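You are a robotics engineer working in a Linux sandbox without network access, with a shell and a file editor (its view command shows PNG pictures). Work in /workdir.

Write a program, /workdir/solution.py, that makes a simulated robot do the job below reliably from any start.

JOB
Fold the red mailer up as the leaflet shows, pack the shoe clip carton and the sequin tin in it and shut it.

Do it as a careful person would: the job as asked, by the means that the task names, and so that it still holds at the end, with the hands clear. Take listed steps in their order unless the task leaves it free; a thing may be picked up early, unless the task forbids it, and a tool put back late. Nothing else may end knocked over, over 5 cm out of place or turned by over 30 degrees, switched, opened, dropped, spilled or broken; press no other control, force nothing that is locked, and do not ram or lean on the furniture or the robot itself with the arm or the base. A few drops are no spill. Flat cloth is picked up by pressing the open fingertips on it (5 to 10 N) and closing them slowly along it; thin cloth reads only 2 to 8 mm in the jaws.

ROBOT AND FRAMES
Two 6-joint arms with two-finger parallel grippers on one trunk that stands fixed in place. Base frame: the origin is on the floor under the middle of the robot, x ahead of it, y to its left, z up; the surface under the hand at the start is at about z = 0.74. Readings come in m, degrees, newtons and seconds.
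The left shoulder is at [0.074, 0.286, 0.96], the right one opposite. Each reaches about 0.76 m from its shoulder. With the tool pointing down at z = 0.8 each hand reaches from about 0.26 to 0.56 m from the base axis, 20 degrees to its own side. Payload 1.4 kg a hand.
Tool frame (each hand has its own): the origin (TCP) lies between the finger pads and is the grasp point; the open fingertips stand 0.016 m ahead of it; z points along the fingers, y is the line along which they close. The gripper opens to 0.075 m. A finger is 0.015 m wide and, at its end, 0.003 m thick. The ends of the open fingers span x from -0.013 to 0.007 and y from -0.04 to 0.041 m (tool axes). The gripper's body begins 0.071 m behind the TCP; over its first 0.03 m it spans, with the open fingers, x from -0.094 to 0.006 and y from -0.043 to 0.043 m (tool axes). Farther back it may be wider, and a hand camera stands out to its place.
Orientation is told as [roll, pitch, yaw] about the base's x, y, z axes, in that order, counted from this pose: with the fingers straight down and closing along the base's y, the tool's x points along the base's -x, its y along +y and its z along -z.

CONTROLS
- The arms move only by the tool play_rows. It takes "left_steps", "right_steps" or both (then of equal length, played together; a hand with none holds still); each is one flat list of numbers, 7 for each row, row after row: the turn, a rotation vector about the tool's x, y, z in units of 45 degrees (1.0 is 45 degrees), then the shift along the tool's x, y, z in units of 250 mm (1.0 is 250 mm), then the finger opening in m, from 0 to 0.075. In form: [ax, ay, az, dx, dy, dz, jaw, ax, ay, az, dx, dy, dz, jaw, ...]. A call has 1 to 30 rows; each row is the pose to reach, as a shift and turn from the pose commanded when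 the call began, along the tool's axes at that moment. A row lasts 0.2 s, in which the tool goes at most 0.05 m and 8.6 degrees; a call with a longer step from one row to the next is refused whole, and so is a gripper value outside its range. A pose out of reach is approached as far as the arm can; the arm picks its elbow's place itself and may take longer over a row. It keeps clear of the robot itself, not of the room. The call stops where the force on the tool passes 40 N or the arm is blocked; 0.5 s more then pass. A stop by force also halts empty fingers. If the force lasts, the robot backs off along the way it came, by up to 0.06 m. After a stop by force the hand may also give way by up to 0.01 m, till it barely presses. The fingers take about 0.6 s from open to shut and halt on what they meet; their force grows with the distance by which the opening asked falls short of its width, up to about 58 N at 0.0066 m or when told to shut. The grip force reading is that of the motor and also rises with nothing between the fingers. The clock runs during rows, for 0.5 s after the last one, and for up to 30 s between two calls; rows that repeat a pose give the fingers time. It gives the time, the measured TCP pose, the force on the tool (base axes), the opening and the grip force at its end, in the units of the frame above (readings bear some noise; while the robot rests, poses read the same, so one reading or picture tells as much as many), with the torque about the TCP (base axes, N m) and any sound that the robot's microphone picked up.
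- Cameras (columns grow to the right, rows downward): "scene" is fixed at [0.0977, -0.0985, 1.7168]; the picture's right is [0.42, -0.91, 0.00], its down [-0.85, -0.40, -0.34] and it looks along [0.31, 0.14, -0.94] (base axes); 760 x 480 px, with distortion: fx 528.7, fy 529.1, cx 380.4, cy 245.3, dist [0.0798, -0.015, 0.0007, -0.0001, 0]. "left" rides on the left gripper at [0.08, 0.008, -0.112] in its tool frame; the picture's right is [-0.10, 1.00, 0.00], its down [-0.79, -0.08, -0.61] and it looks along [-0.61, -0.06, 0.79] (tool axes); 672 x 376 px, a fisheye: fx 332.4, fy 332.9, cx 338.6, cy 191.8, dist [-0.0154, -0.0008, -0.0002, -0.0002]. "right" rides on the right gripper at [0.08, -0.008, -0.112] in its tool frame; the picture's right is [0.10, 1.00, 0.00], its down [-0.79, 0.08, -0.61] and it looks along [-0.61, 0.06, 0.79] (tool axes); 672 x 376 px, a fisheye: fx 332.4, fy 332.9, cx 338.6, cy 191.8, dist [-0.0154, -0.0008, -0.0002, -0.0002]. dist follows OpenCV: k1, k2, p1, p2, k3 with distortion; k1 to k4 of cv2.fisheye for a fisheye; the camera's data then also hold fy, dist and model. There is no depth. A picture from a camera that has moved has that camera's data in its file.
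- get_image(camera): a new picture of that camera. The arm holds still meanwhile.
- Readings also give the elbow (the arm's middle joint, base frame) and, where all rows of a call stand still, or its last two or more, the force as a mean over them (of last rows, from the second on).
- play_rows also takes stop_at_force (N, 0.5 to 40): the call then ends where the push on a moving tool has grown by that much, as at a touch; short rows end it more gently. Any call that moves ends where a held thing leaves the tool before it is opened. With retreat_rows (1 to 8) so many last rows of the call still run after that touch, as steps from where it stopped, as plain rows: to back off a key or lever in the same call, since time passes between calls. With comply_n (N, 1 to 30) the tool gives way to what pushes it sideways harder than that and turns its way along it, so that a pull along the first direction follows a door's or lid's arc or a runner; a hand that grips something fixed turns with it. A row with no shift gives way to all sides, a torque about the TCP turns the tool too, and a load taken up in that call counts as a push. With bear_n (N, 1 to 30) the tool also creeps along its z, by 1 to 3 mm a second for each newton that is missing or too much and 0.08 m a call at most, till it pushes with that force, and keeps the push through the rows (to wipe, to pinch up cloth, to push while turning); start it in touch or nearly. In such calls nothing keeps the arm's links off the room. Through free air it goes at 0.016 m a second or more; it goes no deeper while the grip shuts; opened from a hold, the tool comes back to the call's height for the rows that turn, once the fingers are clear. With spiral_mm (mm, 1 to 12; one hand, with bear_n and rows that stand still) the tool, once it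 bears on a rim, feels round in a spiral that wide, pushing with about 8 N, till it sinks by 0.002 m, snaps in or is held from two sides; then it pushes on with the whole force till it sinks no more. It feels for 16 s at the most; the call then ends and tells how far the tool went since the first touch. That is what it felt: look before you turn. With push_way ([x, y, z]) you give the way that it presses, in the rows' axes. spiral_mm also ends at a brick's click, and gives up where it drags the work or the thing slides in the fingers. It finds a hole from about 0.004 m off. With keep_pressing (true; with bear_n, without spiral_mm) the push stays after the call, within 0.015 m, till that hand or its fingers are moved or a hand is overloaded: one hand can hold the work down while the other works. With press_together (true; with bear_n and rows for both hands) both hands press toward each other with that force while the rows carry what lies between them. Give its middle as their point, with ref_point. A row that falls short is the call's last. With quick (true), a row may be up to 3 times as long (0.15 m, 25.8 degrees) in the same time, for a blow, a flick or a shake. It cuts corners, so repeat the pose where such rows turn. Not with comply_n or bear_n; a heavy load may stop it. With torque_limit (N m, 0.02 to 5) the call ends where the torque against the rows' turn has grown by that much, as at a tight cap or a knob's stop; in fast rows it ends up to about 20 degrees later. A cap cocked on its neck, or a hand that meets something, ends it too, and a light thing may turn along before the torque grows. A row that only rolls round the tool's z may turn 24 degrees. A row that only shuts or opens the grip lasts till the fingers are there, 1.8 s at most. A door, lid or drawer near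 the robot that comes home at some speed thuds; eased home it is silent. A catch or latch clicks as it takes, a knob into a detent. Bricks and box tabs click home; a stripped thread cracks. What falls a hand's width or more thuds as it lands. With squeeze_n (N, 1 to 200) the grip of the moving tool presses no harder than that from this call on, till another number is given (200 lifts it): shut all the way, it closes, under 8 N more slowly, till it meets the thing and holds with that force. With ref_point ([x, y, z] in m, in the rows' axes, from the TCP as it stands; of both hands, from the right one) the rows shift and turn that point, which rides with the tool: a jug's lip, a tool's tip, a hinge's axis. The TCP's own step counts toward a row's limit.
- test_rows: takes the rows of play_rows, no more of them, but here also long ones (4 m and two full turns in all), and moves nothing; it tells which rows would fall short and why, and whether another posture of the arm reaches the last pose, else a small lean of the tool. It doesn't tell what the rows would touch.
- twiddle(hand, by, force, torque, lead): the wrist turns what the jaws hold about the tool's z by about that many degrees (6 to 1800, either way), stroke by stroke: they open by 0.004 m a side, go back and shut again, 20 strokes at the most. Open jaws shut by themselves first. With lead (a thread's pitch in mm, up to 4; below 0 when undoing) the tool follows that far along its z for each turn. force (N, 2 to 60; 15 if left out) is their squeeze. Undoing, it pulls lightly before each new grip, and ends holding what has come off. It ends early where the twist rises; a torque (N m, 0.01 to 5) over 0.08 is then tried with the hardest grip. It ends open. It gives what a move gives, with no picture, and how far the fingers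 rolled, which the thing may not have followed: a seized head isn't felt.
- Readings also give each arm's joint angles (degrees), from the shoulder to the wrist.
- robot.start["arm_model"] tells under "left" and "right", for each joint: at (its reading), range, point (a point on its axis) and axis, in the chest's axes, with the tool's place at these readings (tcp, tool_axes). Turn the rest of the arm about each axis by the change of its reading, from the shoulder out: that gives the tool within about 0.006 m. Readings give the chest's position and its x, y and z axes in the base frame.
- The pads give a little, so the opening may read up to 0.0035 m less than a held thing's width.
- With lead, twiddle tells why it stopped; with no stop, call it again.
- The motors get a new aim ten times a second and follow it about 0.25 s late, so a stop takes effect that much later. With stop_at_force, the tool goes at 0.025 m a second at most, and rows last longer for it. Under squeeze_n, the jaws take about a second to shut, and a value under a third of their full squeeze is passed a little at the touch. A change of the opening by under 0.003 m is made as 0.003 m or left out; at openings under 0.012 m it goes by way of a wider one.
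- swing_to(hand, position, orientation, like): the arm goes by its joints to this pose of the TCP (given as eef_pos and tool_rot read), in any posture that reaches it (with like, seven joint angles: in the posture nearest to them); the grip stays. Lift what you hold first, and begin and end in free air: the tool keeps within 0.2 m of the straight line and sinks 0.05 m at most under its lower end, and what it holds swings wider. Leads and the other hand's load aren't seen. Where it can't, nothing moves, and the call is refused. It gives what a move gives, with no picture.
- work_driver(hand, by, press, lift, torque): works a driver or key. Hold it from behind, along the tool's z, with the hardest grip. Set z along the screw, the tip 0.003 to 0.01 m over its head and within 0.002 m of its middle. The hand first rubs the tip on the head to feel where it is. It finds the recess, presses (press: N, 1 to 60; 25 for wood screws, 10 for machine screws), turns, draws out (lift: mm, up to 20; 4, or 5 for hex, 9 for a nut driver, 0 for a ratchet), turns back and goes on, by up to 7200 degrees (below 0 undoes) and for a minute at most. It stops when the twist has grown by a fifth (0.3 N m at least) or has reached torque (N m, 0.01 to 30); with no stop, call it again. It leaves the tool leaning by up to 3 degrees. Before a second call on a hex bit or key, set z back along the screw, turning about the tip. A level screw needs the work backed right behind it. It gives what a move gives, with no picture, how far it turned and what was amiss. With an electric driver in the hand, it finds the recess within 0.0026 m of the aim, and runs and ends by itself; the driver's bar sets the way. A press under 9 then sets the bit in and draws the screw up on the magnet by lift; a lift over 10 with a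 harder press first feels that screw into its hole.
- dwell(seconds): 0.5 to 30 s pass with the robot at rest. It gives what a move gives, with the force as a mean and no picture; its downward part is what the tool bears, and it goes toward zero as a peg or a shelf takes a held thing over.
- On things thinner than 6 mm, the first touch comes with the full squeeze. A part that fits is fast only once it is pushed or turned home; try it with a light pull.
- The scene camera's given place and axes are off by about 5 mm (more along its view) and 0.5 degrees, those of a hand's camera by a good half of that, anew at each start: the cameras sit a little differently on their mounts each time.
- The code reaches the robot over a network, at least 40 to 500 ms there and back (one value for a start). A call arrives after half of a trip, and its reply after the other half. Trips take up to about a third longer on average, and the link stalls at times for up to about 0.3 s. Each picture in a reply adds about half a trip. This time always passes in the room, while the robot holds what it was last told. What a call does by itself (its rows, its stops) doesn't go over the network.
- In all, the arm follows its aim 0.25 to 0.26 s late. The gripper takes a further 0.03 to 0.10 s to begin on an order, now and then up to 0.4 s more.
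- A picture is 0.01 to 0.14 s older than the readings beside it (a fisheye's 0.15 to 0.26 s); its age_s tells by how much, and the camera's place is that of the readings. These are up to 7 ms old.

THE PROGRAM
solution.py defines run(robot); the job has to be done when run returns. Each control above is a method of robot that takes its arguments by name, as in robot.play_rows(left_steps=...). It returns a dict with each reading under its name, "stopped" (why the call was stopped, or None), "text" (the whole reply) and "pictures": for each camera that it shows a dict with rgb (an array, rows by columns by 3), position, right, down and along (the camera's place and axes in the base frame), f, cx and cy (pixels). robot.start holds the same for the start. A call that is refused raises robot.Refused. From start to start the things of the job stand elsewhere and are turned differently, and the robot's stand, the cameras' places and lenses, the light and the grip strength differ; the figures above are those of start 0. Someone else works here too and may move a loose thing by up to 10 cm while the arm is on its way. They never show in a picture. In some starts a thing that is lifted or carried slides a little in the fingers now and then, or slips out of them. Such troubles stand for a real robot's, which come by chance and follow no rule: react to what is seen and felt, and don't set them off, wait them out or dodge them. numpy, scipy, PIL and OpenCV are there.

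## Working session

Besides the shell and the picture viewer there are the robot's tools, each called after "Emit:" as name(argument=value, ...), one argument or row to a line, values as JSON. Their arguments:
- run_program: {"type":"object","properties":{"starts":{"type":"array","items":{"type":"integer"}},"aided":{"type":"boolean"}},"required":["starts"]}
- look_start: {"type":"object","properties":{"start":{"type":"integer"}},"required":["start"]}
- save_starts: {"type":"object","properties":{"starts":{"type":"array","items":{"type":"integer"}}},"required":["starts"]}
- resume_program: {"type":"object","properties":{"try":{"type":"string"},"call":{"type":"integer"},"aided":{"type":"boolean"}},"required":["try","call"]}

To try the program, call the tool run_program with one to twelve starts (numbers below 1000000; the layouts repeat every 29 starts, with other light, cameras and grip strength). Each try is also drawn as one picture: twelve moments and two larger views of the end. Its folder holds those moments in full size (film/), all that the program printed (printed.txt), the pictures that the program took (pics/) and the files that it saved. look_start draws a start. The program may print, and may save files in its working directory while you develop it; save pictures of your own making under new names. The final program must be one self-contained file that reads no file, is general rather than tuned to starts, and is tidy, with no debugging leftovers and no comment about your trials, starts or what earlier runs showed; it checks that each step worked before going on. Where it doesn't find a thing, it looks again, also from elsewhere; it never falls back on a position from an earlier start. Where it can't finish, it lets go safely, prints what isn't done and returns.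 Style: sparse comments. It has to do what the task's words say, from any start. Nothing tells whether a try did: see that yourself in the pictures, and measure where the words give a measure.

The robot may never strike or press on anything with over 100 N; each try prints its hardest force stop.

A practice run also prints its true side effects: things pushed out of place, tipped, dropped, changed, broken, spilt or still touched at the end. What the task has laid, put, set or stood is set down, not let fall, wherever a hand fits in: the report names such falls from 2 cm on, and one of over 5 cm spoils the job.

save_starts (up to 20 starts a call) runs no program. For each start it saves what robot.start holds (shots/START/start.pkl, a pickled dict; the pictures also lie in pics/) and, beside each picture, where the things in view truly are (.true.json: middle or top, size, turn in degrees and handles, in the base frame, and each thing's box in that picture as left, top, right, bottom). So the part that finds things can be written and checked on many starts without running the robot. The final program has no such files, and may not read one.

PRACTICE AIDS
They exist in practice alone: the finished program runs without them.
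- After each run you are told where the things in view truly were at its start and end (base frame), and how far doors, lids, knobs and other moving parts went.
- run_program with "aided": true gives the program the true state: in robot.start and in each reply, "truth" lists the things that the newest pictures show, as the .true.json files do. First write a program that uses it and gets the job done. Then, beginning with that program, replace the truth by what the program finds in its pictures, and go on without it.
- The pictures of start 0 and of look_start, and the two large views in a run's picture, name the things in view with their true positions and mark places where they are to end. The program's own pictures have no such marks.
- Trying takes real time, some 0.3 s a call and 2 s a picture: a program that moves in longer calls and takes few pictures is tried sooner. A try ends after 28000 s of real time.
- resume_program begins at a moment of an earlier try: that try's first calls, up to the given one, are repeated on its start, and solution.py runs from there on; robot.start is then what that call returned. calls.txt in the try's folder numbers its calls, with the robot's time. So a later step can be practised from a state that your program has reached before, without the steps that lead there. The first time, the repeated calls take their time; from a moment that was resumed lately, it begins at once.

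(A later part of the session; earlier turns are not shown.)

Emit:
run_program(
  starts=[18,19,20,22,23,24,25,27,28],
  aided=true,
)

```text
start 18: the program ran to its end; ended at 1611 s after 803 calls; force stops 0; side effects: none; picture: runs/100_start18/film.png
truly, at the start (base frame, m): red mailer middle [0.391, 0.064, 0.741], turned -84.0 degrees; shoe clip carton middle [0.46, -0.33, 0.748], turned 160.0 degrees; red mailer inside top [0.395, 0.064, 0.743], turned -84.0 degrees; sequin tin middle [0.469, 0.316, 0.748], turned -79.0 degrees; red mailer left wall top middle [0.375, 0.214, 0.741], turned to -0.0 degrees (shut 90.0, open 0.0); red mailer left outer wall middle [0.378, 0.181, 0.741], turned to -0.0 degrees (shut 90.0, open 0.0); red mailer right front ear middle [0.323, -0.051, 0.741], turned to -0.0 degrees (shut 90.0, open 0.0); red mailer left inner wall middle [0.372, 0.246, 0.741], turned to -0.0 degrees (shut 90.0, open 0.0); red mailer left front ear middle [0.3, 0.162, 0.741], turned to -0.0 degrees (shut 90.0, open 0.0); red mailer right wall top middle [0.406, -0.086, 0.741], turned to -0.0 degrees (shut 90.0, open 0.0); red mailer right inner wall middle [0.41, -0.118, 0.741], turned to -0.0 degrees (shut 90.0, open 0.0); red mailer right outer wall middle [0.403, -0.054, 0.741], turned to -0.0 degrees (shut 90.0, open 0.0); red mailer left back ear middle [0.459, 0.179, 0.741], turned to 0.0 degrees (shut 90.0, open 0.0); red mailer front wall middle [0.31, 0.055, 0.741], turned to 0.0 degrees (shut 90.0, open 0.0); red mailer right back ear middle [0.481, -0.035, 0.741], turned to 0.0 degrees (shut 90.0, open 0.0); red mailer back wall middle [0.471, 0.072, 0.741], turned to -0.0 degrees (shut 90.0, open 0.0)
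truly, at the end (base frame, m): red mailer left wall top middle [0.375, 0.081, 0.801], turned to 84.0 degrees (shut 90.0, open 0.0); red mailer right wall top middle [0.446, -0.074, 0.801], turned to 90.0 degrees (shut 90.0, open 0.0); red mailer left outer wall middle [0.373, 0.084, 0.771], turned to 89.6 degrees (shut 90.0, open 0.0); red mailer left inner wall middle [0.376, 0.077, 0.773], turned to 95.2 degrees (shut 90.0, open 0.0); red mailer right outer wall middle [0.448, -0.077, 0.771], turned to 89.5 degrees (shut 90.0, open 0.0); red mailer right inner wall middle [0.445, -0.07, 0.772], turned to 89.3 degrees (shut 90.0, open 0.0); red mailer front wall middle [0.363, -0.018, 0.771], turned to 89.2 degrees (shut 90.0, open 0.0); red mailer tuck flap middle [0.366, -0.017, 0.77], turned to 88.1 degrees (shut 90.0, open 0.0); red mailer lid middle [0.411, 0.004, 0.798], turned to 91.5 degrees (shut 90.0, open 0.0); red mailer back wall middle [0.457, 0.025, 0.771], turned to 91.2 degrees (shut 90.0, open 0.0); napkin middle [0.641, 0.611, 0.756], its own corners [[0.777, 0.609, 0.741], [0.677, 0.569, 0.742], [0.551, 0.672, 0.741], [0.657, 0.733, 0.741]], 31% lying open; laundry tub middle [0.67, -0.592, 0.785], turned 0.0 degrees
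truly, parts that move: red mailer left wall top turns from 90 (shut) to 0 (open) degrees: -0 at the start, -3.4 to 87.7 on the way, 84 at the end; red mailer left outer wall turns from 90 (shut) to 0 (open) degrees: -0 at the start, -0.2 to 92.6 on the way, 89.6 at the end; red mailer right front ear turns from 90 (shut) to 0 (open) degrees: -0 at the start, -23.6 to 153.5 on the way, 89.4 at the end; red mailer left inner wall turns from 90 (shut) to 0 (open) degrees: -0 at the start, -0 to 130.8 on the way, 95.2 at the end; red mailer left front ear turns from 90 (shut) to 0 (open) degrees: -0 at the start, -20 to 155.5 on the way, 89.4 at the end; red mailer right wall top turns from 90 (shut) to 0 (open) degrees: -0 at the start, -2.5 to 96.3 on the way, 90 at the end; red mailer right inner wall turns from 90 (shut) to 0 (open) degrees: -0 at the start, -0 to 110.6 on the way, 89.3 at the end; red mailer right outer wall turns from 90 (shut) to 0 (open) degrees: -0 at the start, -0.3 to 90.4 on the way, 89.5 at the end
803 [89 91 92 88 89 89 90 84 95 98 89 89 90 90 89 99]

start 19: the program ran to its end; ended at 1544 s after 819 calls; force stops 0; side effects: none; picture: runs/100_start19/film.png
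truly, at the start (base frame, m): red mailer middle [0.432, -0.006, 0.741], turned -106.0 degrees; shoe clip carton middle [0.393, -0.347, 0.748], turned 107.0 degrees; red mailer inside top [0.436, -0.007, 0.743], turned -106.0 degrees; sequin tin middle [0.396, 0.259, 0.748], turned -75.0 degrees; red mailer right front ear middle [0.326, -0.088, 0.741], turned to -0.0 degrees (shut 90.0, open 0.0); red mailer left front ear middle [0.385, 0.119, 0.741], turned to -0.0 degrees (shut 90.0, open 0.0); red mailer right wall top middle [0.39, -0.151, 0.741], turned to -0.0 degrees (shut 90.0, open 0.0); red mailer right inner wall middle [0.381, -0.182, 0.741], turned to -0.0 degrees (shut 90.0, open 0.0); red mailer right outer wall middle [0.399, -0.12, 0.741], turned to -0.0 degrees (shut 90.0, open 0.0); red mailer front wall middle [0.354, 0.016, 0.741], turned to 0.0 degrees (shut 90.0, open 0.0); red mailer left outer wall middle [0.465, 0.107, 0.741], turned to -0.0 degrees (shut 90.0, open 0.0); red mailer left wall top middle [0.474, 0.139, 0.741], turned to -0.0 degrees (shut 90.0, open 0.0); red mailer right back ear middle [0.479, -0.132, 0.741], turned to 0.0 degrees (shut 90.0, open 0.0); red mailer left inner wall middle [0.483, 0.169, 0.741], turned to -0.0 degrees (shut 90.0, open 0.0); red mailer back wall middle [0.51, -0.029, 0.741], turned to -0.0 degrees (shut 90.0, open 0.0); red mailer left back ear middle [0.538, 0.075, 0.741], turned to 0.0 degrees (shut 90.0, open 0.0)
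truly, at the end (base frame, m): red mailer middle [0.363, -0.149, 0.741], turned -10.0 degrees; shoe clip carton middle [0.369, -0.134, 0.751], turned 172.0 degrees; red mailer inside top [0.364, -0.145, 0.743], turned -10.0 degrees; sequin tin middle [0.361, -0.125, 0.768], turned 18.0 degrees; red mailer front wall middle [0.354, -0.2, 0.771], turned to 89.8 degrees (shut 90.0, open 0.0); red mailer right wall top middle [0.447, -0.165, 0.801], turned to 89.6 degrees (shut 90.0, open 0.0); red mailer tuck flap middle [0.368, -0.12, 0.905], turned to 81.6 degrees (shut 90.0, open 0.0); red mailer right lid wing middle [0.442, -0.131, 0.851], turned to 96.4 degrees (shut 90.0, open 0.0); red mailer right inner wall middle [0.443, -0.164, 0.772], turned to 89.7 degrees (shut 90.0, open 0.0); red mailer right outer wall middle [0.45, -0.165, 0.771], turned to 89.5 degrees (shut 90.0, open 0.0); red mailer lid middle [0.372, -0.097, 0.85], turned to -2.1 degrees (shut 90.0, open 0.0); red mailer left lid wing middle [0.295, -0.105, 0.851], turned to 96.4 degrees (shut 90.0, open 0.0); red mailer left wall top middle [0.279, -0.134, 0.801], turned to 83.8 degrees (shut 90.0, open 0.0); red mailer left inner wall middle [0.283, -0.135, 0.773], turned to 95.4 degrees (shut 90.0, open 0.0); red mailer back wall middle [0.372, -0.099, 0.771], turned to 90.0 degrees (shut 90.0, open 0.0); red mailer left outer wall middle [0.276, -0.134, 0.771], turned to 89.6 degrees (shut 90.0, open 0.0)
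truly, parts that move: red mailer right front ear turns from 90 (shut) to 0 (open) degrees: -0 at the start, -23.2 to 154.8 on the way, 89.4 at the end; red mailer left front ear turns from 90 (shut) to 0 (open) degrees: -0 at the start, -19.5 to 156.8 on the way, 89.4 at the end; red mailer right wall top turns from 90 (shut) to 0 (open) degrees: -0 at the start, -0.9 to 98.2 on the way, 89.6 at the end; red mailer right inner wall turns from 90 (shut) to 0 (open) degrees: -0 at the start, -0.1 to 108.6 on the way, 89.7 at the end; red mailer right outer wall turns from 90 (shut) to 0 (open) degrees: -0 at the start, -0.2 to 90.4 on the way, 89.5 at the end; red mailer front wall turns from 90 (shut) to 0 (open) degrees: 0 at the start, 0 to 144.5 on the way, 89.8 at the end; red mailer left outer wall turns from 90 (shut) to 0 (open) degrees: -0 at the start, -0.3 to 93.1 on the way, 89.6 at the end; red mailer left wall top turns from 90 (shut) to 0 (open) degrees: -0 at the start, -0 to 86.6 on the way, 83.8 at the end
FAILED shutting the lid it did not work in 5 tries
819 [90 90 -2 82 89 89 90 84 95 96 89 89 90 90 90 96]

start 20: the program ran to its end; ended at 1453 s after 764 calls; force stops 0; side effects: none; picture: runs/100_start20/film.png
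truly, at the start (base frame, m): red mailer middle [0.417, 0.018, 0.741], turned -116.0 degrees; shoe clip carton middle [0.514, -0.321, 0.748], turned -44.0 degrees; red mailer inside top [0.42, 0.016, 0.743], turned -116.0 degrees; sequin tin middle [0.516, 0.252, 0.748], turned -116.0 degrees; red mailer right inner wall middle [0.337, -0.147, 0.741], turned to -0.0 degrees (shut 90.0, open 0.0); red mailer right wall top middle [0.351, -0.118, 0.741], turned to -0.0 degrees (shut 90.0, open 0.0); red mailer right outer wall middle [0.365, -0.088, 0.741], turned to -0.0 degrees (shut 90.0, open 0.0); red mailer right front ear middle [0.298, -0.044, 0.741], turned to -0.0 degrees (shut 90.0, open 0.0); red mailer right back ear middle [0.442, -0.113, 0.741], turned to 0.0 degrees (shut 90.0, open 0.0); red mailer front wall middle [0.344, 0.053, 0.741], turned to 0.0 degrees (shut 90.0, open 0.0); red mailer back wall middle [0.49, -0.017, 0.741], turned to -0.0 degrees (shut 90.0, open 0.0); red mailer right lid wing middle [0.519, -0.141, 0.741], turned to 0.0 degrees (shut 90.0, open 0.0); red mailer lid middle [0.561, -0.052, 0.741], turned to -0.0 degrees (shut 90.0, open 0.0); red mailer left front ear middle [0.392, 0.149, 0.741], turned to -0.0 degrees (shut 90.0, open 0.0); red mailer left outer wall middle [0.468, 0.124, 0.741], turned to -0.0 degrees (shut 90.0, open 0.0); red mailer left back ear middle [0.535, 0.08, 0.741], turned to 0.0 degrees (shut 90.0, open 0.0)
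truly, at the end (base frame, m): red mailer middle [0.406, -0.003, 0.741], turned -65.0 degrees; red mailer left wall top middle [0.371, 0.075, 0.801], turned to 86.4 degrees (shut 90.0, open 0.0); red mailer right wall top middle [0.442, -0.08, 0.801], turned to 87.7 degrees (shut 90.0, open 0.0); red mailer left outer wall middle [0.369, 0.078, 0.771], turned to 89.5 degrees (shut 90.0, open 0.0); red mailer right outer wall middle [0.444, -0.083, 0.771], turned to 89.5 degrees (shut 90.0, open 0.0); red mailer right inner wall middle [0.441, -0.077, 0.772], turned to 91.6 degrees (shut 90.0, open 0.0); red mailer left inner wall middle [0.372, 0.071, 0.772], turned to 92.9 degrees (shut 90.0, open 0.0); red mailer left lid wing middle [0.376, 0.065, 0.777], turned to 96.2 degrees (shut 90.0, open 0.0); red mailer front wall middle [0.359, -0.025, 0.771], turned to 89.2 degrees (shut 90.0, open 0.0); red mailer tuck flap middle [0.362, -0.023, 0.77], turned to 88.1 degrees (shut 90.0, open 0.0); red mailer lid middle [0.407, -0.003, 0.798], turned to 91.5 degrees (shut 90.0, open 0.0); red mailer back wall middle [0.453, 0.019, 0.771], turned to 91.2 degrees (shut 90.0, open 0.0); napkin middle [0.691, 0.561, 0.756], its own corners [[0.827, 0.559, 0.741], [0.727, 0.519, 0.742], [0.601, 0.622, 0.741], [0.707, 0.683, 0.741]], 31% lying open
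truly, parts that move: red mailer right inner wall turns from 90 (shut) to 0 (open) degrees: -0 at the start, -0.1 to 109.8 on the way, 91.6 at the end; red mailer right wall top turns from 90 (shut) to 0 (open) degrees: -0 at the start, -0.1 to 98.3 on the way, 87.7 at the end; red mailer right outer wall turns from 90 (shut) to 0 (open) degrees: -0 at the start, -0.2 to 90.4 on the way, 89.5 at the end; red mailer right front ear turns from 90 (shut) to 0 (open) degrees: -0 at the start, -23.3 to 154.8 on the way, 89.4 at the end; red mailer right back ear turns from 90 (shut) to 0 (open) degrees: 0 at the start, -1.1 to 144.9 on the way, 89.4 at the end; red mailer front wall turns from 90 (shut) to 0 (open) degrees: 0 at the start, 0 to 144.5 on the way, 89.2 at the end; red mailer back wall turns from 90 (shut) to 0 (open) degrees: -0 at the start, -0 to 141.5 on the way, 91.2 at the end; red mailer right lid wing turns from 90 (shut) to 0 (open) degrees: 0 at the start, 0 to 172 on the way, 96.2 at the end
764 [89 91 92 88 89 89 90 86 93 96 89 89 90 88 92 96]

start 22: the program ran to its end; ended at 1636 s after 874 calls; force stops 0; side effects: none; picture: runs/100_start22/film.png
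truly, at the start (base frame, m): red mailer middle [0.352, -0.065, 0.741], turned -65.0 degrees; shoe clip carton middle [0.437, -0.381, 0.748], turned 172.0 degrees; red mailer inside top [0.355, -0.064, 0.743], turned -65.0 degrees; sequin tin middle [0.457, 0.228, 0.748], turned -68.0 degrees; red mailer right front ear middle [0.324, -0.196, 0.741], turned to -0.0 degrees (shut 90.0, open 0.0); red mailer right outer wall middle [0.401, -0.173, 0.741], turned to -0.0 degrees (shut 90.0, open 0.0); red mailer right wall top middle [0.414, -0.203, 0.741], turned to -0.0 degrees (shut 90.0, open 0.0); red mailer right inner wall middle [0.428, -0.232, 0.741], turned to -0.0 degrees (shut 90.0, open 0.0); red mailer front wall middle [0.278, -0.099, 0.741], turned to 0.0 degrees (shut 90.0, open 0.0); red mailer right back ear middle [0.469, -0.13, 0.741], turned to 0.0 degrees (shut 90.0, open 0.0); red mailer back wall middle [0.426, -0.032, 0.741], turned to -0.0 degrees (shut 90.0, open 0.0); red mailer right lid wing middle [0.539, -0.088, 0.741], turned to 0.0 degrees (shut 90.0, open 0.0); red mailer left front ear middle [0.235, -0.001, 0.741], turned to -0.0 degrees (shut 90.0, open 0.0); red mailer left outer wall middle [0.303, 0.042, 0.741], turned to -0.0 degrees (shut 90.0, open 0.0); red mailer lid middle [0.498, 0.001, 0.741], turned to -0.0 degrees (shut 90.0, open 0.0); red mailer left back ear middle [0.379, 0.065, 0.741], turned to 0.0 degrees (shut 90.0, open 0.0)
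truly, at the end (base frame, m): red mailer middle [0.342, -0.164, 0.741], turned -4.0 degrees; shoe clip carton middle [0.347, -0.149, 0.751], turned -5.0 degrees; red mailer inside top [0.342, -0.16, 0.743], turned -4.0 degrees; sequin tin middle [0.335, -0.141, 0.768], turned 13.0 degrees; red mailer front wall middle [0.338, -0.216, 0.771], turned to 89.8 degrees (shut 90.0, open 0.0); red mailer right wall top middle [0.427, -0.169, 0.801], turned to 87.8 degrees (shut 90.0, open 0.0); red mailer right lid wing middle [0.418, -0.137, 0.852], turned to 96.4 degrees (shut 90.0, open 0.0); red mailer tuck flap middle [0.343, -0.134, 0.904], turned to 83.4 degrees (shut 90.0, open 0.0); red mailer right inner wall middle [0.423, -0.169, 0.772], turned to 91.5 degrees (shut 90.0, open 0.0); red mailer right outer wall middle [0.43, -0.17, 0.771], turned to 89.5 degrees (shut 90.0, open 0.0); red mailer lid middle [0.345, -0.111, 0.85], turned to -2.5 degrees (shut 90.0, open 0.0); red mailer left lid wing middle [0.269, -0.127, 0.851], turned to 96.3 degrees (shut 90.0, open 0.0); red mailer left wall top middle [0.257, -0.159, 0.801], turned to 83.6 degrees (shut 90.0, open 0.0); red mailer left front ear middle [0.255, -0.188, 0.77], turned to 89.4 degrees (shut 90.0, open 0.0); red mailer back wall middle [0.345, -0.113, 0.771], turned to 90.1 degrees (shut 90.0, open 0.0); red mailer left inner wall middle [0.26, -0.159, 0.773], turned to 95.7 degrees (shut 90.0, open 0.0)
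truly, parts that move: red mailer right front ear turns from 90 (shut) to 0 (open) degrees: -0 at the start, -22.6 to 155 on the way, 89.4 at the end; red mailer right outer wall turns from 90 (shut) to 0 (open) degrees: -0 at the start, -0.2 to 90.4 on the way, 89.5 at the end; red mailer right wall top turns from 90 (shut) to 0 (open) degrees: -0 at the start, -0.6 to 98.1 on the way, 87.8 at the end; red mailer right inner wall turns from 90 (shut) to 0 (open) degrees: -0 at the start, -0 to 110.1 on the way, 91.5 at the end; red mailer front wall turns from 90 (shut) to 0 (open) degrees: 0 at the start, 0 to 144.5 on the way, 89.8 at the end; red mailer right back ear turns from 90 (shut) to 0 (open) degrees: 0 at the start, -1.1 to 142.3 on the way, 89.4 at the end; red mailer back wall turns from 90 (shut) to 0 (open) degrees: -0 at the start, -0.1 to 140.8 on the way, 90.1 at the end; red mailer right lid wing turns from 90 (shut) to 0 (open) degrees: 0 at the start, 0 to 172 on the way, 96.4 at the end
FAILED shutting the lid it did not work in 5 tries
874 [90 90 -2 83 89 89 90 84 96 96 89 89 90 88 92 96]

start 23: the program ran to its end; ended at 1438 s after 736 calls; force stops 1, the hardest at 40 N; side effects: none; picture: runs/100_start23/film.png
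truly, at the start (base frame, m): red mailer middle [0.427, -0.097, 0.741], turned -138.0 degrees; shoe clip carton middle [0.412, -0.42, 0.748], turned -164.0 degrees; red mailer inside top [0.429, -0.1, 0.743], turned -138.0 degrees; sequin tin middle [0.442, 0.244, 0.748], turned -65.0 degrees; red mailer front wall middle [0.373, -0.037, 0.741], turned to 0.0 degrees (shut 90.0, open 0.0); red mailer right front ear middle [0.294, -0.109, 0.741], turned to -0.0 degrees (shut 90.0, open 0.0); red mailer left front ear middle [0.453, 0.034, 0.741], turned to -0.0 degrees (shut 90.0, open 0.0); red mailer right outer wall middle [0.339, -0.176, 0.741], turned to -0.0 degrees (shut 90.0, open 0.0); red mailer right wall top middle [0.314, -0.198, 0.741], turned to -0.0 degrees (shut 90.0, open 0.0); red mailer left outer wall middle [0.514, -0.018, 0.741], turned to -0.0 degrees (shut 90.0, open 0.0); red mailer right inner wall middle [0.29, -0.219, 0.741], turned to -0.0 degrees (shut 90.0, open 0.0); red mailer left wall top middle [0.539, 0.004, 0.741], turned to -0.0 degrees (shut 90.0, open 0.0); red mailer left inner wall middle [0.563, 0.025, 0.741], turned to -0.0 degrees (shut 90.0, open 0.0); red mailer right lid wing middle [0.461, -0.282, 0.741], turned to 0.0 degrees (shut 90.0, open 0.0); red mailer right back ear middle [0.4, -0.228, 0.741], turned to 0.0 degrees (shut 90.0, open 0.0); red mailer back wall middle [0.481, -0.157, 0.741], turned to -0.0 degrees (shut 90.0, open 0.0)
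truly, at the end (base frame, m): red mailer middle [0.419, -0.005, 0.741], turned -65.0 degrees; red mailer left wall top middle [0.383, 0.072, 0.801], turned to 85.8 degrees (shut 90.0, open 0.0); red mailer right wall top middle [0.455, -0.082, 0.801], turned to 89.8 degrees (shut 90.0, open 0.0); red mailer left outer wall middle [0.381, 0.075, 0.771], turned to 89.5 degrees (shut 90.0, open 0.0); red mailer left inner wall middle [0.384, 0.069, 0.772], turned to 93.5 degrees (shut 90.0, open 0.0); red mailer right outer wall middle [0.456, -0.085, 0.771], turned to 89.5 degrees (shut 90.0, open 0.0); red mailer right inner wall middle [0.453, -0.078, 0.772], turned to 89.5 degrees (shut 90.0, open 0.0); red mailer front wall middle [0.372, -0.027, 0.771], turned to 89.2 degrees (shut 90.0, open 0.0); red mailer tuck flap middle [0.375, -0.025, 0.77], turned to 88.1 degrees (shut 90.0, open 0.0); red mailer lid middle [0.419, -0.005, 0.798], turned to 91.5 degrees (shut 90.0, open 0.0); red mailer back wall middle [0.465, 0.017, 0.771], turned to 91.2 degrees (shut 90.0, open 0.0); napkin middle [0.641, 0.511, 0.756], its own corners [[0.777, 0.509, 0.741], [0.677, 0.469, 0.742], [0.551, 0.572, 0.741], [0.657, 0.633, 0.741]], 31% lying open; mailer leaflet middle [0.804, -0.106, 0.873], turned -99.0 degrees
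truly, parts that move: red mailer front wall turns from 90 (shut) to 0 (open) degrees: 0 at the start, 0 to 144.5 on the way, 89.2 at the end; red mailer right front ear turns from 90 (shut) to 0 (open) degrees: -0 at the start, -23.2 to 152.8 on the way, 89.4 at the end; red mailer left front ear turns from 90 (shut) to 0 (open) degrees: -0 at the start, -19.6 to 150.7 on the way, 89.4 at the end; red mailer right outer wall turns from 90 (shut) to 0 (open) degrees: -0 at the start, -0.2 to 90.4 on the way, 89.5 at the end; red mailer right wall top turns from 90 (shut) to 0 (open) degrees: -0 at the start, -0 to 98.2 on the way, 89.8 at the end; red mailer left outer wall turns from 90 (shut) to 0 (open) degrees: -0 at the start, -0.3 to 92.8 on the way, 89.5 at the end; red mailer right inner wall turns from 90 (shut) to 0 (open) degrees: -0 at the start, -0.1 to 108.2 on the way, 89.5 at the end; red mailer left wall top turns from 90 (shut) to 0 (open) degrees: -0 at the start, -0 to 88.1 on the way, 85.8 at the end
736 [89 91 92 88 89 89 90 86 94 93 89 89 90 90 90 98]

start 24: the program ran to its end; ended at 1414 s after 759 calls; force stops 1, the hardest at 40 N; side effects: none; picture: runs/100_start24/film.png
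truly, at the start (base frame, m): red mailer middle [0.436, -0.059, 0.741], turned -98.0 degrees; shoe clip carton middle [0.492, -0.345, 0.748], turned -6.0 degrees; red mailer inside top [0.44, -0.06, 0.743], turned -98.0 degrees; sequin tin middle [0.473, 0.285, 0.748], turned -121.0 degrees; red mailer left front ear middle [0.372, 0.058, 0.741], turned to -0.0 degrees (shut 90.0, open 0.0); red mailer front wall middle [0.356, -0.048, 0.741], turned to 0.0 degrees (shut 90.0, open 0.0); red mailer left outer wall middle [0.452, 0.058, 0.741], turned to -0.0 degrees (shut 90.0, open 0.0); red mailer left wall top middle [0.457, 0.09, 0.741], turned to -0.0 degrees (shut 90.0, open 0.0); red mailer left inner wall middle [0.461, 0.122, 0.741], turned to -0.0 degrees (shut 90.0, open 0.0); red mailer left back ear middle [0.53, 0.036, 0.741], turned to 0.0 degrees (shut 90.0, open 0.0); red mailer right front ear middle [0.342, -0.154, 0.741], turned to -0.0 degrees (shut 90.0, open 0.0); red mailer back wall middle [0.516, -0.071, 0.741], turned to -0.0 degrees (shut 90.0, open 0.0); red mailer right outer wall middle [0.419, -0.176, 0.741], turned to -0.0 degrees (shut 90.0, open 0.0); red mailer left lid wing middle [0.609, 0.016, 0.741], turned to 0.0 degrees (shut 90.0, open 0.0); red mailer right wall top middle [0.415, -0.209, 0.741], turned to -0.0 degrees (shut 90.0, open 0.0); red mailer right inner wall middle [0.41, -0.24, 0.741], turned to -0.0 degrees (shut 90.0, open 0.0)
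truly, at the end (base frame, m): red mailer middle [0.407, -0.007, 0.741], turned -65.0 degrees; red mailer left wall top middle [0.371, 0.071, 0.801], turned to 88.5 degrees (shut 90.0, open 0.0); red mailer right wall top middle [0.443, -0.084, 0.8], turned to 93.7 degrees (shut 90.0, open 0.0); red mailer left outer wall middle [0.37, 0.074, 0.771], turned to 89.5 degrees (shut 90.0, open 0.0); red mailer right outer wall middle [0.444, -0.087, 0.771], turned to 89.5 degrees (shut 90.0, open 0.0); red mailer left inner wall middle [0.373, 0.067, 0.772], turned to 90.8 degrees (shut 90.0, open 0.0); red mailer right inner wall middle [0.441, -0.08, 0.771], turned to 85.6 degrees (shut 90.0, open 0.0); red mailer right lid wing middle [0.44, -0.074, 0.777], turned to 96.5 degrees (shut 90.0, open 0.0); red mailer front wall middle [0.36, -0.028, 0.771], turned to 89.2 degrees (shut 90.0, open 0.0); red mailer tuck flap middle [0.363, -0.027, 0.77], turned to 88.1 degrees (shut 90.0, open 0.0); red mailer lid middle [0.408, -0.006, 0.798], turned to 91.5 degrees (shut 90.0, open 0.0); red mailer back wall middle [0.453, 0.015, 0.771], turned to 91.2 degrees (shut 90.0, open 0.0)
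truly, parts that move: red mailer left front ear turns from 90 (shut) to 0 (open) degrees: -0 at the start, -19.5 to 155.4 on the way, 89.4 at the end; red mailer front wall turns from 90 (shut) to 0 (open) degrees: 0 at the start, 0 to 144.5 on the way, 89.2 at the end; red mailer left outer wall turns from 90 (shut) to 0 (open) degrees: -0 at the start, -0.3 to 92.7 on the way, 89.5 at the end; red mailer left wall top turns from 90 (shut) to 0 (open) degrees: -0 at the start, -0 to 91.3 on the way, 88.5 at the end; red mailer left inner wall turns from 90 (shut) to 0 (open) degrees: -0 at the start, -0 to 111.5 on the way, 90.8 at the end; red mailer left back ear turns from 90 (shut) to 0 (open) degrees: 0 at the start, -16.9 to 140.1 on the way, 89.4 at the end; red mailer right front ear turns from 90 (shut) to 0 (open) degrees: -0 at the start, -23.6 to 155.3 on the way, 89.4 at the end; red mailer back wall turns from 90 (shut) to 0 (open) degrees: -0 at the start, -0.1 to 141.1 on the way, 91.2 at the end
759 [89 91 92 88 89 89 90 88 91 96 89 89 90 94 86 96]

start 25: the program ran to its end; ended at 1493 s after 773 calls; force stops 0; side effects: none; picture: runs/100_start25/film.png
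truly, at the start (base frame, m): red mailer middle [0.406, 0.047, 0.741], turned -117.0 degrees; shoe clip carton middle [0.427, -0.261, 0.748], turned -15.0 degrees; red mailer inside top [0.41, 0.046, 0.743], turned -117.0 degrees; sequin tin middle [0.466, 0.338, 0.748], turned -84.0 degrees; red mailer right inner wall middle [0.324, -0.116, 0.741], turned to -0.0 degrees (shut 90.0, open 0.0); red mailer right wall top middle [0.338, -0.087, 0.741], turned to -0.0 degrees (shut 90.0, open 0.0); red mailer right outer wall middle [0.353, -0.058, 0.741], turned to -0.0 degrees (shut 90.0, open 0.0); red mailer right front ear middle [0.287, -0.013, 0.741], turned to -0.0 degrees (shut 90.0, open 0.0); red mailer right back ear middle [0.429, -0.084, 0.741], turned to 0.0 degrees (shut 90.0, open 0.0); red mailer left front ear middle [0.383, 0.179, 0.741], turned to -0.0 degrees (shut 90.0, open 0.0); red mailer front wall middle [0.334, 0.084, 0.741], turned to 0.0 degrees (shut 90.0, open 0.0); red mailer right lid wing middle [0.505, -0.113, 0.741], turned to 0.0 degrees (shut 90.0, open 0.0); red mailer back wall middle [0.479, 0.011, 0.741], turned to -0.0 degrees (shut 90.0, open 0.0); red mailer left outer wall middle [0.459, 0.153, 0.741], turned to -0.0 degrees (shut 90.0, open 0.0); red mailer left wall top middle [0.474, 0.182, 0.741], turned to -0.0 degrees (shut 90.0, open 0.0); red mailer left inner wall middle [0.488, 0.211, 0.741], turned to -0.0 degrees (shut 90.0, open 0.0)
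truly, at the end (base frame, m): red mailer left wall top middle [0.387, 0.081, 0.801], turned to 86.7 degrees (shut 90.0, open 0.0); red mailer right wall top middle [0.454, -0.076, 0.8], turned to 90.7 degrees (shut 90.0, open 0.0); red mailer left outer wall middle [0.386, 0.084, 0.771], turned to 89.5 degrees (shut 90.0, open 0.0); red mailer left inner wall middle [0.388, 0.077, 0.772], turned to 92.6 degrees (shut 90.0, open 0.0); red mailer right outer wall middle [0.456, -0.079, 0.771], turned to 89.5 degrees (shut 90.0, open 0.0); red mailer right inner wall middle [0.453, -0.072, 0.772], turned to 88.6 degrees (shut 90.0, open 0.0); red mailer front wall middle [0.373, -0.018, 0.771], turned to 89.2 degrees (shut 90.0, open 0.0); red mailer tuck flap middle [0.376, -0.017, 0.77], turned to 88.0 degrees (shut 90.0, open 0.0); red mailer lid middle [0.421, 0.002, 0.798], turned to 91.5 degrees (shut 90.0, open 0.0); red mailer back wall middle [0.467, 0.022, 0.771], turned to 91.2 degrees (shut 90.0, open 0.0); napkin middle [0.641, 0.611, 0.756], its own corners [[0.777, 0.609, 0.741], [0.677, 0.569, 0.742], [0.551, 0.672, 0.741], [0.657, 0.733, 0.741]], 31% lying open; laundry tub middle [0.67, -0.592, 0.785], turned 0.0 degrees; blue t-shirt middle [0.679, -0.595, 0.776], its own corners (two of the hem, then the upper outer ends) [[0.675, -0.516, 0.745], [0.683, -0.588, 0.745], [0.581, -0.644, 0.745], [0.756, -0.54, 0.745]], the middle of its top edge [0.656, -0.679, 0.749], 20% lying open
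truly, parts that move: red mailer right inner wall turns from 90 (shut) to 0 (open) degrees: -0 at the start, -0.1 to 109.5 on the way, 88.6 at the end; red mailer right wall top turns from 90 (shut) to 0 (open) degrees: -0 at the start, -0 to 98.4 on the way, 90.7 at the end; red mailer right outer wall turns from 90 (shut) to 0 (open) degrees: -0 at the start, -0.2 to 90.4 on the way, 89.5 at the end; red mailer right front ear turns from 90 (shut) to 0 (open) degrees: -0 at the start, -23.6 to 155.2 on the way, 89.4 at the end; red mailer right back ear turns from 90 (shut) to 0 (open) degrees: 0 at the start, -1.1 to 144.1 on the way, 89.4 at the end; red mailer left front ear turns from 90 (shut) to 0 (open) degrees: -0 at the start, -19.7 to 152.9 on the way, 89.4 at the end; red mailer front wall turns from 90 (shut) to 0 (open) degrees: 0 at the start, 0 to 144.6 on the way, 89.2 at the end; red mailer right lid wing turns from 90 (shut) to 0 (open) degrees: 0 at the start, 0 to 172 on the way, 98.1 at the end
773 [89 91 92 88 89 89 90 87 93 96 89 89 90 91 89 98]

start 27: the program ran to its end; ended at 1320 s after 712 calls; force stops 0; side effects: none; picture: runs/100_start27/film.png
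truly, at the start (base frame, m): red mailer middle [0.446, -0.019, 0.741], turned -91.0 degrees; shoe clip carton middle [0.442, -0.406, 0.748], turned -102.0 degrees; red mailer inside top [0.45, -0.02, 0.743], turned -91.0 degrees; sequin tin middle [0.474, 0.296, 0.748], turned -107.0 degrees; red mailer right front ear middle [0.365, -0.126, 0.741], turned to -0.0 degrees (shut 90.0, open 0.0); red mailer right wall top middle [0.444, -0.17, 0.741], turned to -0.0 degrees (shut 90.0, open 0.0); red mailer right inner wall middle [0.444, -0.202, 0.741], turned to -0.0 degrees (shut 90.0, open 0.0); red mailer right outer wall middle [0.445, -0.137, 0.741], turned to -0.0 degrees (shut 90.0, open 0.0); red mailer front wall middle [0.365, -0.018, 0.741], turned to 0.0 degrees (shut 90.0, open 0.0); red mailer right back ear middle [0.524, -0.128, 0.741], turned to 0.0 degrees (shut 90.0, open 0.0); red mailer back wall middle [0.527, -0.02, 0.741], turned to -0.0 degrees (shut 90.0, open 0.0); red mailer right lid wing middle [0.605, -0.12, 0.741], turned to 0.0 degrees (shut 90.0, open 0.0); red mailer left front ear middle [0.368, 0.089, 0.741], turned to -0.0 degrees (shut 90.0, open 0.0); red mailer left outer wall middle [0.447, 0.099, 0.741], turned to -0.0 degrees (shut 90.0, open 0.0); red mailer lid middle [0.606, -0.021, 0.741], turned to -0.0 degrees (shut 90.0, open 0.0); red mailer left back ear middle [0.527, 0.087, 0.741], turned to 0.0 degrees (shut 90.0, open 0.0)
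truly, at the end (base frame, m): red mailer middle [0.418, 0.001, 0.741], turned -67.0 degrees; red mailer left wall top middle [0.385, 0.08, 0.801], turned to 86.4 degrees (shut 90.0, open 0.0); red mailer right wall top middle [0.45, -0.078, 0.8], turned to 91.2 degrees (shut 90.0, open 0.0); red mailer left outer wall middle [0.384, 0.083, 0.771], turned to 89.5 degrees (shut 90.0, open 0.0); red mailer left inner wall middle [0.386, 0.076, 0.772], turned to 92.8 degrees (shut 90.0, open 0.0); red mailer right outer wall middle [0.452, -0.081, 0.771], turned to 89.5 degrees (shut 90.0, open 0.0); red mailer right inner wall middle [0.449, -0.074, 0.772], turned to 88.1 degrees (shut 90.0, open 0.0); red mailer front wall middle [0.37, -0.019, 0.771], turned to 89.2 degrees (shut 90.0, open 0.0); red mailer tuck flap middle [0.373, -0.018, 0.77], turned to 88.0 degrees (shut 90.0, open 0.0); red mailer lid middle [0.418, 0.001, 0.798], turned to 91.5 degrees (shut 90.0, open 0.0); red mailer back wall middle [0.465, 0.021, 0.771], turned to 91.2 degrees (shut 90.0, open 0.0); napkin middle [0.691, 0.561, 0.756], its own corners [[0.827, 0.559, 0.741], [0.727, 0.519, 0.742], [0.601, 0.622, 0.741], [0.707, 0.683, 0.741]], 31% lying open
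truly, parts that move: red mailer right front ear turns from 90 (shut) to 0 (open) degrees: -0 at the start, -22.1 to 157.9 on the way, 89.4 at the end; red mailer right wall top turns from 90 (shut) to 0 (open) degrees: -0 at the start, -0 to 98.2 on the way, 91.2 at the end; red mailer right inner wall turns from 90 (shut) to 0 (open) degrees: -0 at the start, -0.1 to 110.3 on the way, 88.1 at the end; red mailer right outer wall turns from 90 (shut) to 0 (open) degrees: -0 at the start, -0.3 to 90.4 on the way, 89.5 at the end; red mailer front wall turns from 90 (shut) to 0 (open) degrees: 0 at the start, 0 to 144.4 on the way, 89.2 at the end; red mailer right back ear turns from 90 (shut) to 0 (open) degrees: 0 at the start, -1.1 to 143 on the way, 89.4 at the end; red mailer back wall turns from 90 (shut) to 0 (open) degrees: -0 at the start, -0.1 to 140.5 on the way, 91.2 at the end; red mailer right lid wing turns from 90 (shut) to 0 (open) degrees: 0 at the start, 0 to 172 on the way, 97.9 at the end
712 [89 91 92 88 89 89 90 86 93 98 89 89 90 91 88 98]

start 28: the program ran to its end; ended at 1576 s after 780 calls; force stops 1, the hardest at 40 N; side effects: none; picture: runs/100_start28/film.png
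truly, at the start (base frame, m): red mailer middle [0.401, 0.121, 0.741], turned -122.0 degrees; shoe clip carton middle [0.497, -0.279, 0.748], turned 21.0 degrees; red mailer inside top [0.405, 0.119, 0.743], turned -122.0 degrees; sequin tin middle [0.463, 0.408, 0.748], turned -69.0 degrees; red mailer front wall middle [0.333, 0.164, 0.741], turned to 0.0 degrees (shut 90.0, open 0.0); red mailer right front ear middle [0.276, 0.072, 0.741], turned to -0.0 degrees (shut 90.0, open 0.0); red mailer left front ear middle [0.391, 0.254, 0.741], turned to -0.0 degrees (shut 90.0, open 0.0); red mailer right outer wall middle [0.338, 0.021, 0.741], turned to -0.0 degrees (shut 90.0, open 0.0); red mailer right wall top middle [0.321, -0.007, 0.741], turned to -0.0 degrees (shut 90.0, open 0.0); red mailer left outer wall middle [0.464, 0.22, 0.741], turned to -0.0 degrees (shut 90.0, open 0.0); red mailer right inner wall middle [0.303, -0.034, 0.741], turned to -0.0 degrees (shut 90.0, open 0.0); red mailer back wall middle [0.47, 0.077, 0.741], turned to -0.0 degrees (shut 90.0, open 0.0); red mailer left wall top middle [0.482, 0.248, 0.741], turned to -0.0 degrees (shut 90.0, open 0.0); red mailer right back ear middle [0.411, -0.013, 0.741], turned to 0.0 degrees (shut 90.0, open 0.0); red mailer left inner wall middle [0.499, 0.275, 0.741], turned to -0.0 degrees (shut 90.0, open 0.0); red mailer left back ear middle [0.526, 0.169, 0.741], turned to 0.0 degrees (shut 90.0, open 0.0)
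truly, at the end (base frame, m): red mailer middle [0.409, 0.009, 0.741], turned -67.0 degrees; red mailer left wall top middle [0.375, 0.087, 0.801], turned to 82.8 degrees (shut 90.0, open 0.0); red mailer left outer wall middle [0.374, 0.09, 0.771], turned to 89.6 degrees (shut 90.0, open 0.0); red mailer right wall top middle [0.443, -0.07, 0.8], turned to 91.5 degrees (shut 90.0, open 0.0); red mailer left inner wall middle [0.377, 0.083, 0.773], turned to 96.4 degrees (shut 90.0, open 0.0); red mailer right outer wall middle [0.444, -0.073, 0.771], turned to 89.5 degrees (shut 90.0, open 0.0); red mailer right inner wall middle [0.441, -0.066, 0.772], turned to 87.8 degrees (shut 90.0, open 0.0); red mailer front wall middle [0.361, -0.012, 0.771], turned to 89.2 degrees (shut 90.0, open 0.0); red mailer tuck flap middle [0.364, -0.011, 0.77], turned to 88.1 degrees (shut 90.0, open 0.0); red mailer back wall middle [0.456, 0.029, 0.771], turned to 91.2 degrees (shut 90.0, open 0.0); red mailer lid middle [0.409, 0.009, 0.798], turned to 91.5 degrees (shut 90.0, open 0.0)
truly, parts that move: red mailer front wall turns from 90 (shut) to 0 (open) degrees: 0 at the start, 0 to 144.4 on the way, 89.2 at the end; red mailer right front ear turns from 90 (shut) to 0 (open) degrees: -0 at the start, -22.4 to 155.2 on the way, 89.4 at the end; red mailer left front ear turns from 90 (shut) to 0 (open) degrees: -0 at the start, -19.4 to 158.1 on the way, 89.4 at the end; red mailer right outer wall turns from 90 (shut) to 0 (open) degrees: -0 at the start, -0.2 to 90.4 on the way, 89.5 at the end; red mailer right wall top turns from 90 (shut) to 0 (open) degrees: -0 at the start, -0 to 98.2 on the way, 91.5 at the end; red mailer left outer wall turns from 90 (shut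) to 0 (open) degrees: -0 at the start, -0.3 to 93.2 on the way, 89.6 at the end; red mailer right inner wall turns from 90 (shut) to 0 (open) degrees: -0 at the start, -0.1 to 110.8 on the way, 87.8 at the end; red mailer back wall turns from 90 (shut) to 0 (open) degrees: -0 at the start, -0.1 to 140.8 on the way, 91.2 at the end
780 [89 91 92 88 89 89 90 83 96 98 89 89 90 92 88 99]
```

```bash
cd /workdir && for s in 19 22; do echo "--- $s"; sed -n '/shutting the lid/,$p' runs/100_start$s/log.txt | cut -c1-150 | head -48; done
```

```text
--- 19
== #700 t1314 shutting the lid
#702 close r[62 0 204]e[-6 1 -12] |  
#705 close r[47 0 182]e[-3 -1 0] | tu66 
#706 close r[31 0 176]e[2 0 0] | lid-7 tu75 
#707 close r[14 0 166]e[-2 1 -2] | lid4 tu86 
#709 close r[-6 0 152]e[-1 1 -3] l[48 0 104]e[-1 0 -1] | lid16 tu94 
#710 close r[-22 0 135]e[6 1 2] l[41 0 98]e[-1 1 0] | lid23 tu102 
#711 close r[-30 0 119]e[4 1 3] l[38 0 93]e[-2 1 -1] | lid32 tu110 
#712 close r[-34 0 103]e[5 3 5] l[35 0 88]e[2 0 -2] | lid35 tu120 
#713 close r[-37 0 92]e[11 2 4] l[31 0 86]e[-4 5 -14] | lid13 tu141 box[398 -17 31 0] 
#714 close r[-39 0 81]e[17 2 10] l[28 0 83]e[-8 9 -15] | lid7 tu148 box[391 -21 33 0] 
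#715 close r[-42 0 78]e[30 3 21] l[26 0 80]e[-13 12 -19] | lid0 tu141 box[382 -40 44 13] 
#716 close r[-45 0 75]e[35 5 28] l[24 0 77]e[-15 14 -18] | lid4 tu125 box[381 -51 51 23] 
#717 close r[-32 12 112]e[-2 -1 -1] | tu74 box[380 -53 51 16] 
#718 close r[-32 12 80]e[-11 2 -8] | tu94 box[380 -53 51 18] 
#719 close l[36 5 102]e[1 0 0] | tu87 
#720 close r[-34 12 63]e[-24 7 -23] | ba88 lid-21 tu110 box[378 -55 50 0] 
#722 close r[-34 12 113]e[6 2 4] | lid-5 tu69 box[379 -55 50 8] 
#723 park r[-132 233 135]e[-1 1 -1] | lid-3 box[378 -55 50 0] 
#727 inspect see0.68 t3  off[-4.3  2.1  0.7] tu+19 ri+14 WRONG |  
#731 close r[26 0 168]e[1 1 2] | ba89 lid1 tu77 
#732 close r[15 0 159]e[2 1 1] | lid6 tu92 
#733 close r[3 0 151]e[4 0 1] | lid12 tu103 
#735 close r[-10 0 144]e[7 0 1] l[46 0 104]e[-1 0 -1] | lid17 tu107 
#736 close r[-22 0 135]e[0 1 -3] l[41 0 98]e[-1 1 0] | ba91 lid20 
#737 close r[-30 0 119]e[3 2 0] l[38 0 93]e[0 1 0] | lid25 tu115 
#738 close r[-34 0 103]e[8 5 2] l[35 0 88]e[-6 8 -5] | lid5 tu129 box[365 -76 58 0] 
#739 close r[-37 0 92]e[17 6 8] l[31 0 86]e[-4 9 -10] | lid1 tu132 box[364 -79 59 0] 
#740 close r[-39 0 81]e[23 7 15] l[28 0 83]e[-2 11 -12] | lid-3 tu127 box[364 -81 60 0] 
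#741 close r[-42 0 78]e[27 9 15] l[26 0 80]e[-5 16 -21] | lid-7 tu98 box[362 -85 61 0] 
#742 close r[-45 0 75]e[37 11 25] l[24 0 77]e[-7 28 -32] | tu86 box[362 -87 63 1] 
#743 close r[-32 12 112]e[-2 -1 -1] | lid-4 tu81 
#744 close r[-32 12 80]e[-7 -1 -5] | lid-6 tu97 
#745 close l[36 5 102]e[0 -2 1] |  box[361 -90 62 2] 
#746 close r[-34 12 63]e[-32 -2 -28] | lid-2 tu81 box[361 -90 62 0] 
#748 close r[-34 12 113]e[3 4 2] | lid-4 tu60 
#749 park r[-154 147 135]e[0 -2 -1] | lid-2 tu63 
#753 inspect see0.78 t2  off[-3.2  2.1  0.4] tu+24 ri+14 WRONG |  
#757 close r[25 0 178]e[2 2 -1] l[72 0 109]e[2 1 -2] | lid-0 tu66 
#758 close r[25 0 178]e[-1 0 -1] l[72 0 109]e[-1 0 0] | tu69 
#759 close r[24 0 168]e[0 -1 1] | lid2 tu80 
#760 close r[13 0 159]e[1 -1 0] | lid7 tu94 
#761 close r[1 0 150]e[2 -1 -1] | lid14 tu104 
#763 close r[-11 0 143]e[4 0 -1] MISS1 l[45 0 104]e[-2 0 2] | lid16 tu108 
#764 close r[-22 0 135]e[2 0 -3] MISS4 l[41 0 98]e[0 0 -1] | lid18 tu110 box[361 -92 63 0] 
#765 close r[-30 0 119]e[5 1 0] MISS7 l[38 0 93]e[-1 3 -2] | lid23 tu119 box[359 -95 64 0] 
#766 close r[-34 0 103]e[11 5 4] MISS8 l[35 0 88]e[-5 13 -15] | lid12 tu139 box[355 -110 71 0] 
#767 close r[-37 0 92]e[16 6 5] MISS10 l[31 0 86]e[-7 22 -20] | lid-2 tu124 box[354 -117 74 0] 
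--- 22
== #734 t1375 shutting the lid
#738 close r[40 0 183]e[0 2 0] | tu62 
#739 close r[23 0 174]e[0 0 1] | lid-2 tu74 
#740 close r[7 0 163]e[-1 0 -1] | lid6 tu87 
#742 close r[-9 0 150]e[0 1 -1] l[47 0 104]e[-2 2 -1] | lid16 tu93 
#743 close r[-22 0 135]e[6 1 2] l[41 0 98]e[-1 1 0] | lid22 tu102 
#744 close r[-30 0 119]e[8 1 5] l[38 0 93]e[-1 0 -1] | lid29 tu112 
#745 close r[-34 0 103]e[6 2 6] l[35 0 88]e[0 1 -2] | lid36 tu119 
#746 close r[-37 0 92]e[10 2 6] l[31 0 86]e[4 1 -3] | lid32 tu130 box[406 -3 28 0] 
#747 close r[-39 0 81]e[16 2 10] l[28 0 83]e[-13 14 -21] | lid7 tu149 box[379 -20 36 0] 
#748 close r[-42 0 78]e[20 2 13] l[26 0 80]e[-10 12 -19] |  
#749 close r[-45 0 75]e[26 2 20] l[24 0 77]e[-11 12 -18] | lid1 box[376 -24 38 1] 
#750 close r[-32 12 112]e[-3 -1 -2] | lid3 tu86 box[370 -40 47 12] 
#751 close r[-32 12 80]e[-9 2 -6] | tu102 box[369 -43 48 14] 
#752 close l[36 5 102]e[1 -2 1] | lid6 box[369 -43 47 16] 
#753 close r[-34 12 63]e[-24 9 -23] | ba88 lid-14 tu121 box[368 -44 47 0] 
#754 wait | fr90 lid-3 tu127 box[370 -40 45 0] 
#755 close r[-34 12 113]e[4 0 3] | lid-5 tu77 box[370 -39 45 5] 
#756 park r[-133 232 135]e[-1 0 0] | lid-3 box[370 -39 45 0] 
#760 inspect see0.81 t1  off[ 4.5  2.3 -0.1] li+7 ri+6 |  
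#766 close r[17 0 164]e[2 0 1] | lid3 tu87 
#767 close r[4 0 156]e[2 0 0] | ba90 lid9 tu95 
#769 close r[-10 0 146]e[4 1 -1] l[46 0 104]e[-1 1 -1] | lid14 tu102 
#770 close r[-22 0 135]e[3 2 0] l[41 0 98]e[0 1 -1] | lid17 tu107 
#771 close r[-30 0 119]e[7 2 4] l[38 0 93]e[-4 6 -6] | tu124 box[361 -47 48 0] 
#772 close r[-34 0 103]e[10 4 5] l[35 0 88]e[-8 9 -8] | lid3 tu129 box[352 -59 54 0] 
#773 close r[-37 0 92]e[14 4 7] l[31 0 86]e[-6 11 -13] | lid1 tu124 
#774 close r[-39 0 81]e[20 5 13] l[28 0 83]e[-10 17 -18] | lid-7 tu116 box[348 -68 57 0] 
#775 close r[-42 0 78]e[24 5 14] l[26 0 80]e[-12 22 -22] | tu101 box[346 -70 58 0] 
#776 close r[-45 0 75]e[32 7 22] l[24 0 77]e[-14 28 -29] | tu93 box[346 -73 60 2] 
#777 close r[-32 12 112]e[-1 0 0] | tu86 
#778 close r[-32 12 80]e[-8 0 -5] | tu98 
#779 close l[36 5 102]e[0 -1 0] |  box[347 -75 60 2] 
#780 close r[-34 12 63]e[-28 2 -25] | lid-4 tu108 
#782 close r[-34 12 113]e[3 1 1] | tu77 
#783 park r[-150 173 135]e[0 1 0] |  box[347 -75 60 0] 
#787 inspect see0.84 t1  off[3.9 3.1 0.1] li+7 ri+5 |  
#793 close r[18 0 165]e[3 0 2] | lid2 tu86 
#794 close r[4 0 156]e[1 0 -1] | lid10 tu96 
#796 close r[-10 0 147]e[4 0 -2] l[46 0 104]e[-2 0 2] | lid14 tu104 
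#797 close r[-22 0 135]e[3 1 -3] l[41 0 98]e[0 1 -2] | lid17 tu110 
#798 close r[-30 0 119]e[5 2 0] l[38 0 93]e[-3 5 -4] | lid18 tu122 box[342 -82 62 0] 
#799 close r[-34 0 103]e[9 4 2] l[35 0 88]e[-5 12 -12] | lid3 tu112 box[336 -94 65 0] 
#800 close r[-37 0 92]e[16 7 7] l[31 0 86]e[-8 20 -17] | lid-4 tu104 box[335 -101 69 0] 
#801 close r[-39 0 81]e[21 7 11] l[28 0 83]e[-10 26 -23] | lid-5 tu94 box[334 -105 70 0] 
#802 close r[-42 0 78]e[23 9 11] l[26 0 80]e[-10 30 -29] | tu88 
#803 close r[-45 0 75]e[27 10 15] l[24 0 77]e[-8 33 -32] | lid-3 tu84 
#804 close r[-32 12 112]e[-1 0 -1] MISS2 |  
```

```bash
cd /workdir && for s in 18 19 20 22 23 24 25 27 28; do echo "--- $s"; grep -E "DEMAND|WRONG|NOFIT|FAILED|stopped|leant|out of reach" runs/100_start$s/log.txt | cut -c1-170 | head -8; done
```

```text
--- 18
#393 pinch_side l[-16 82 24]e[0 1 -1] | fr82 lfe90 lt57 li122 box[435 3 -1 0] stopped in row 5 (left hand): the held thing left the tool; the commanded pose is now the me
#394 pinch_side l[-13 82 25]e[-2 1 -2] w9.7 |  stopped in row 1 (left hand): the held thing left the tool; the commanded pose is now the measured one
#526 pinch_side r[-19 84 26]e[-1 0 -1] | rt70 ri111 stopped in row 6 (right hand): the held thing left the tool; the commanded pose is now the measured one
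--- 19
#366 pinch_side l[-17 80 18]e[1 1 1] | lo90 lt70 li110 rbe91 box[442 -7 5 0] stopped in row 6 (left hand): the held thing left the tool; the commanded pose is now the mea
#727 inspect see0.68 t3  off[-4.3  2.1  0.7] tu+19 ri+14 WRONG |  
#753 inspect see0.78 t2  off[-3.2  2.1  0.4] tu+24 ri+14 WRONG |  
#782 inspect see0.78 t3  off[-3.1  1.5  0.9] tu+11 ri+14 WRONG |  
#812 DEMAND close: a place is out of the right arm's reach 
#819 DEMAND repeat: it did not work in 5 tries 
FAILED it did not work in 5 tries
--- 20
#487 pinch_side r[-20 82 29]e[-1 0 -1] | ri109 stopped in row 8 (right hand): the held thing left the tool; the commanded pose is now the measured one
--- 22
#557 put_in l[-3 234 40]e[-1 -1 -1] w17.4 |  stopped in row 8 (left hand): the held thing left the tool; the commanded pose is now the measured one
#557 DEMAND put_in: a move was cut short 0, 0.0, 0.0], [0.0, 1.0, 0.0], [0.0, 0.0, 1.0]]
stopped in row 8 (left hand): the held thing left the tool; the commanded pose is now the measured one
#874 DEMAND repeat: it did not work in 5 tries 
FAILED it did not work in 5 tries
--- 23
#411 prise r[-26 179 7]e[-3 1 -4] w70.4 |  box[432 37 0 0] stopped in row 2 (right hand): the force on the tool passed its limit at 40 N (the readings are from after the 
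#411 DEMAND prise: a move was cut short  row 2 (right hand): the force on the tool passed its limit at 40 N (the readings are from after the stop); the commanded pose is 
--- 24
#117 prise l[-81 41 5]e[0 1 -4] w63.5 |  box[396 -8 15 0] stopped in row 2 (left hand): the force on the tool passed its limit at 40 N (the readings are from after the st
#117 DEMAND prise: a move was cut short n row 2 (left hand): the force on the tool passed its limit at 40 N (the readings are from after the stop); the commanded pose is 
#491 pinch_side r[-18 84 26]e[1 1 -1] w11.9 | rt70 ri106 stopped in row 5 (right hand): the held thing left the tool; the commanded pose is now the measured one
--- 25
--- 27
--- 28
#115 prise l[-81 39 5]e[0 1 -4] w55.9 |  stopped in row 3 (left hand): the force on the tool passed its limit at 40 N (the readings are from after the stop); the commande
#115 DEMAND prise: a move was cut short n row 3 (left hand): the force on the tool passed its limit at 40 N (the readings are from after the stop); the commanded pose is 
#389 roll_side l[-23 77 24]e[-1 0 -2] | lt77 li93 stopped in row 4 (left hand): the held thing left the tool; the commanded pose is now the measured one
#506 pinch_side r[-18 82 28]e[-1 0 -1] | rt69 ri111 box[431 59 -1 0] stopped in row 5 (right hand): the held thing left the tool; the commanded pose is now the measured o
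```

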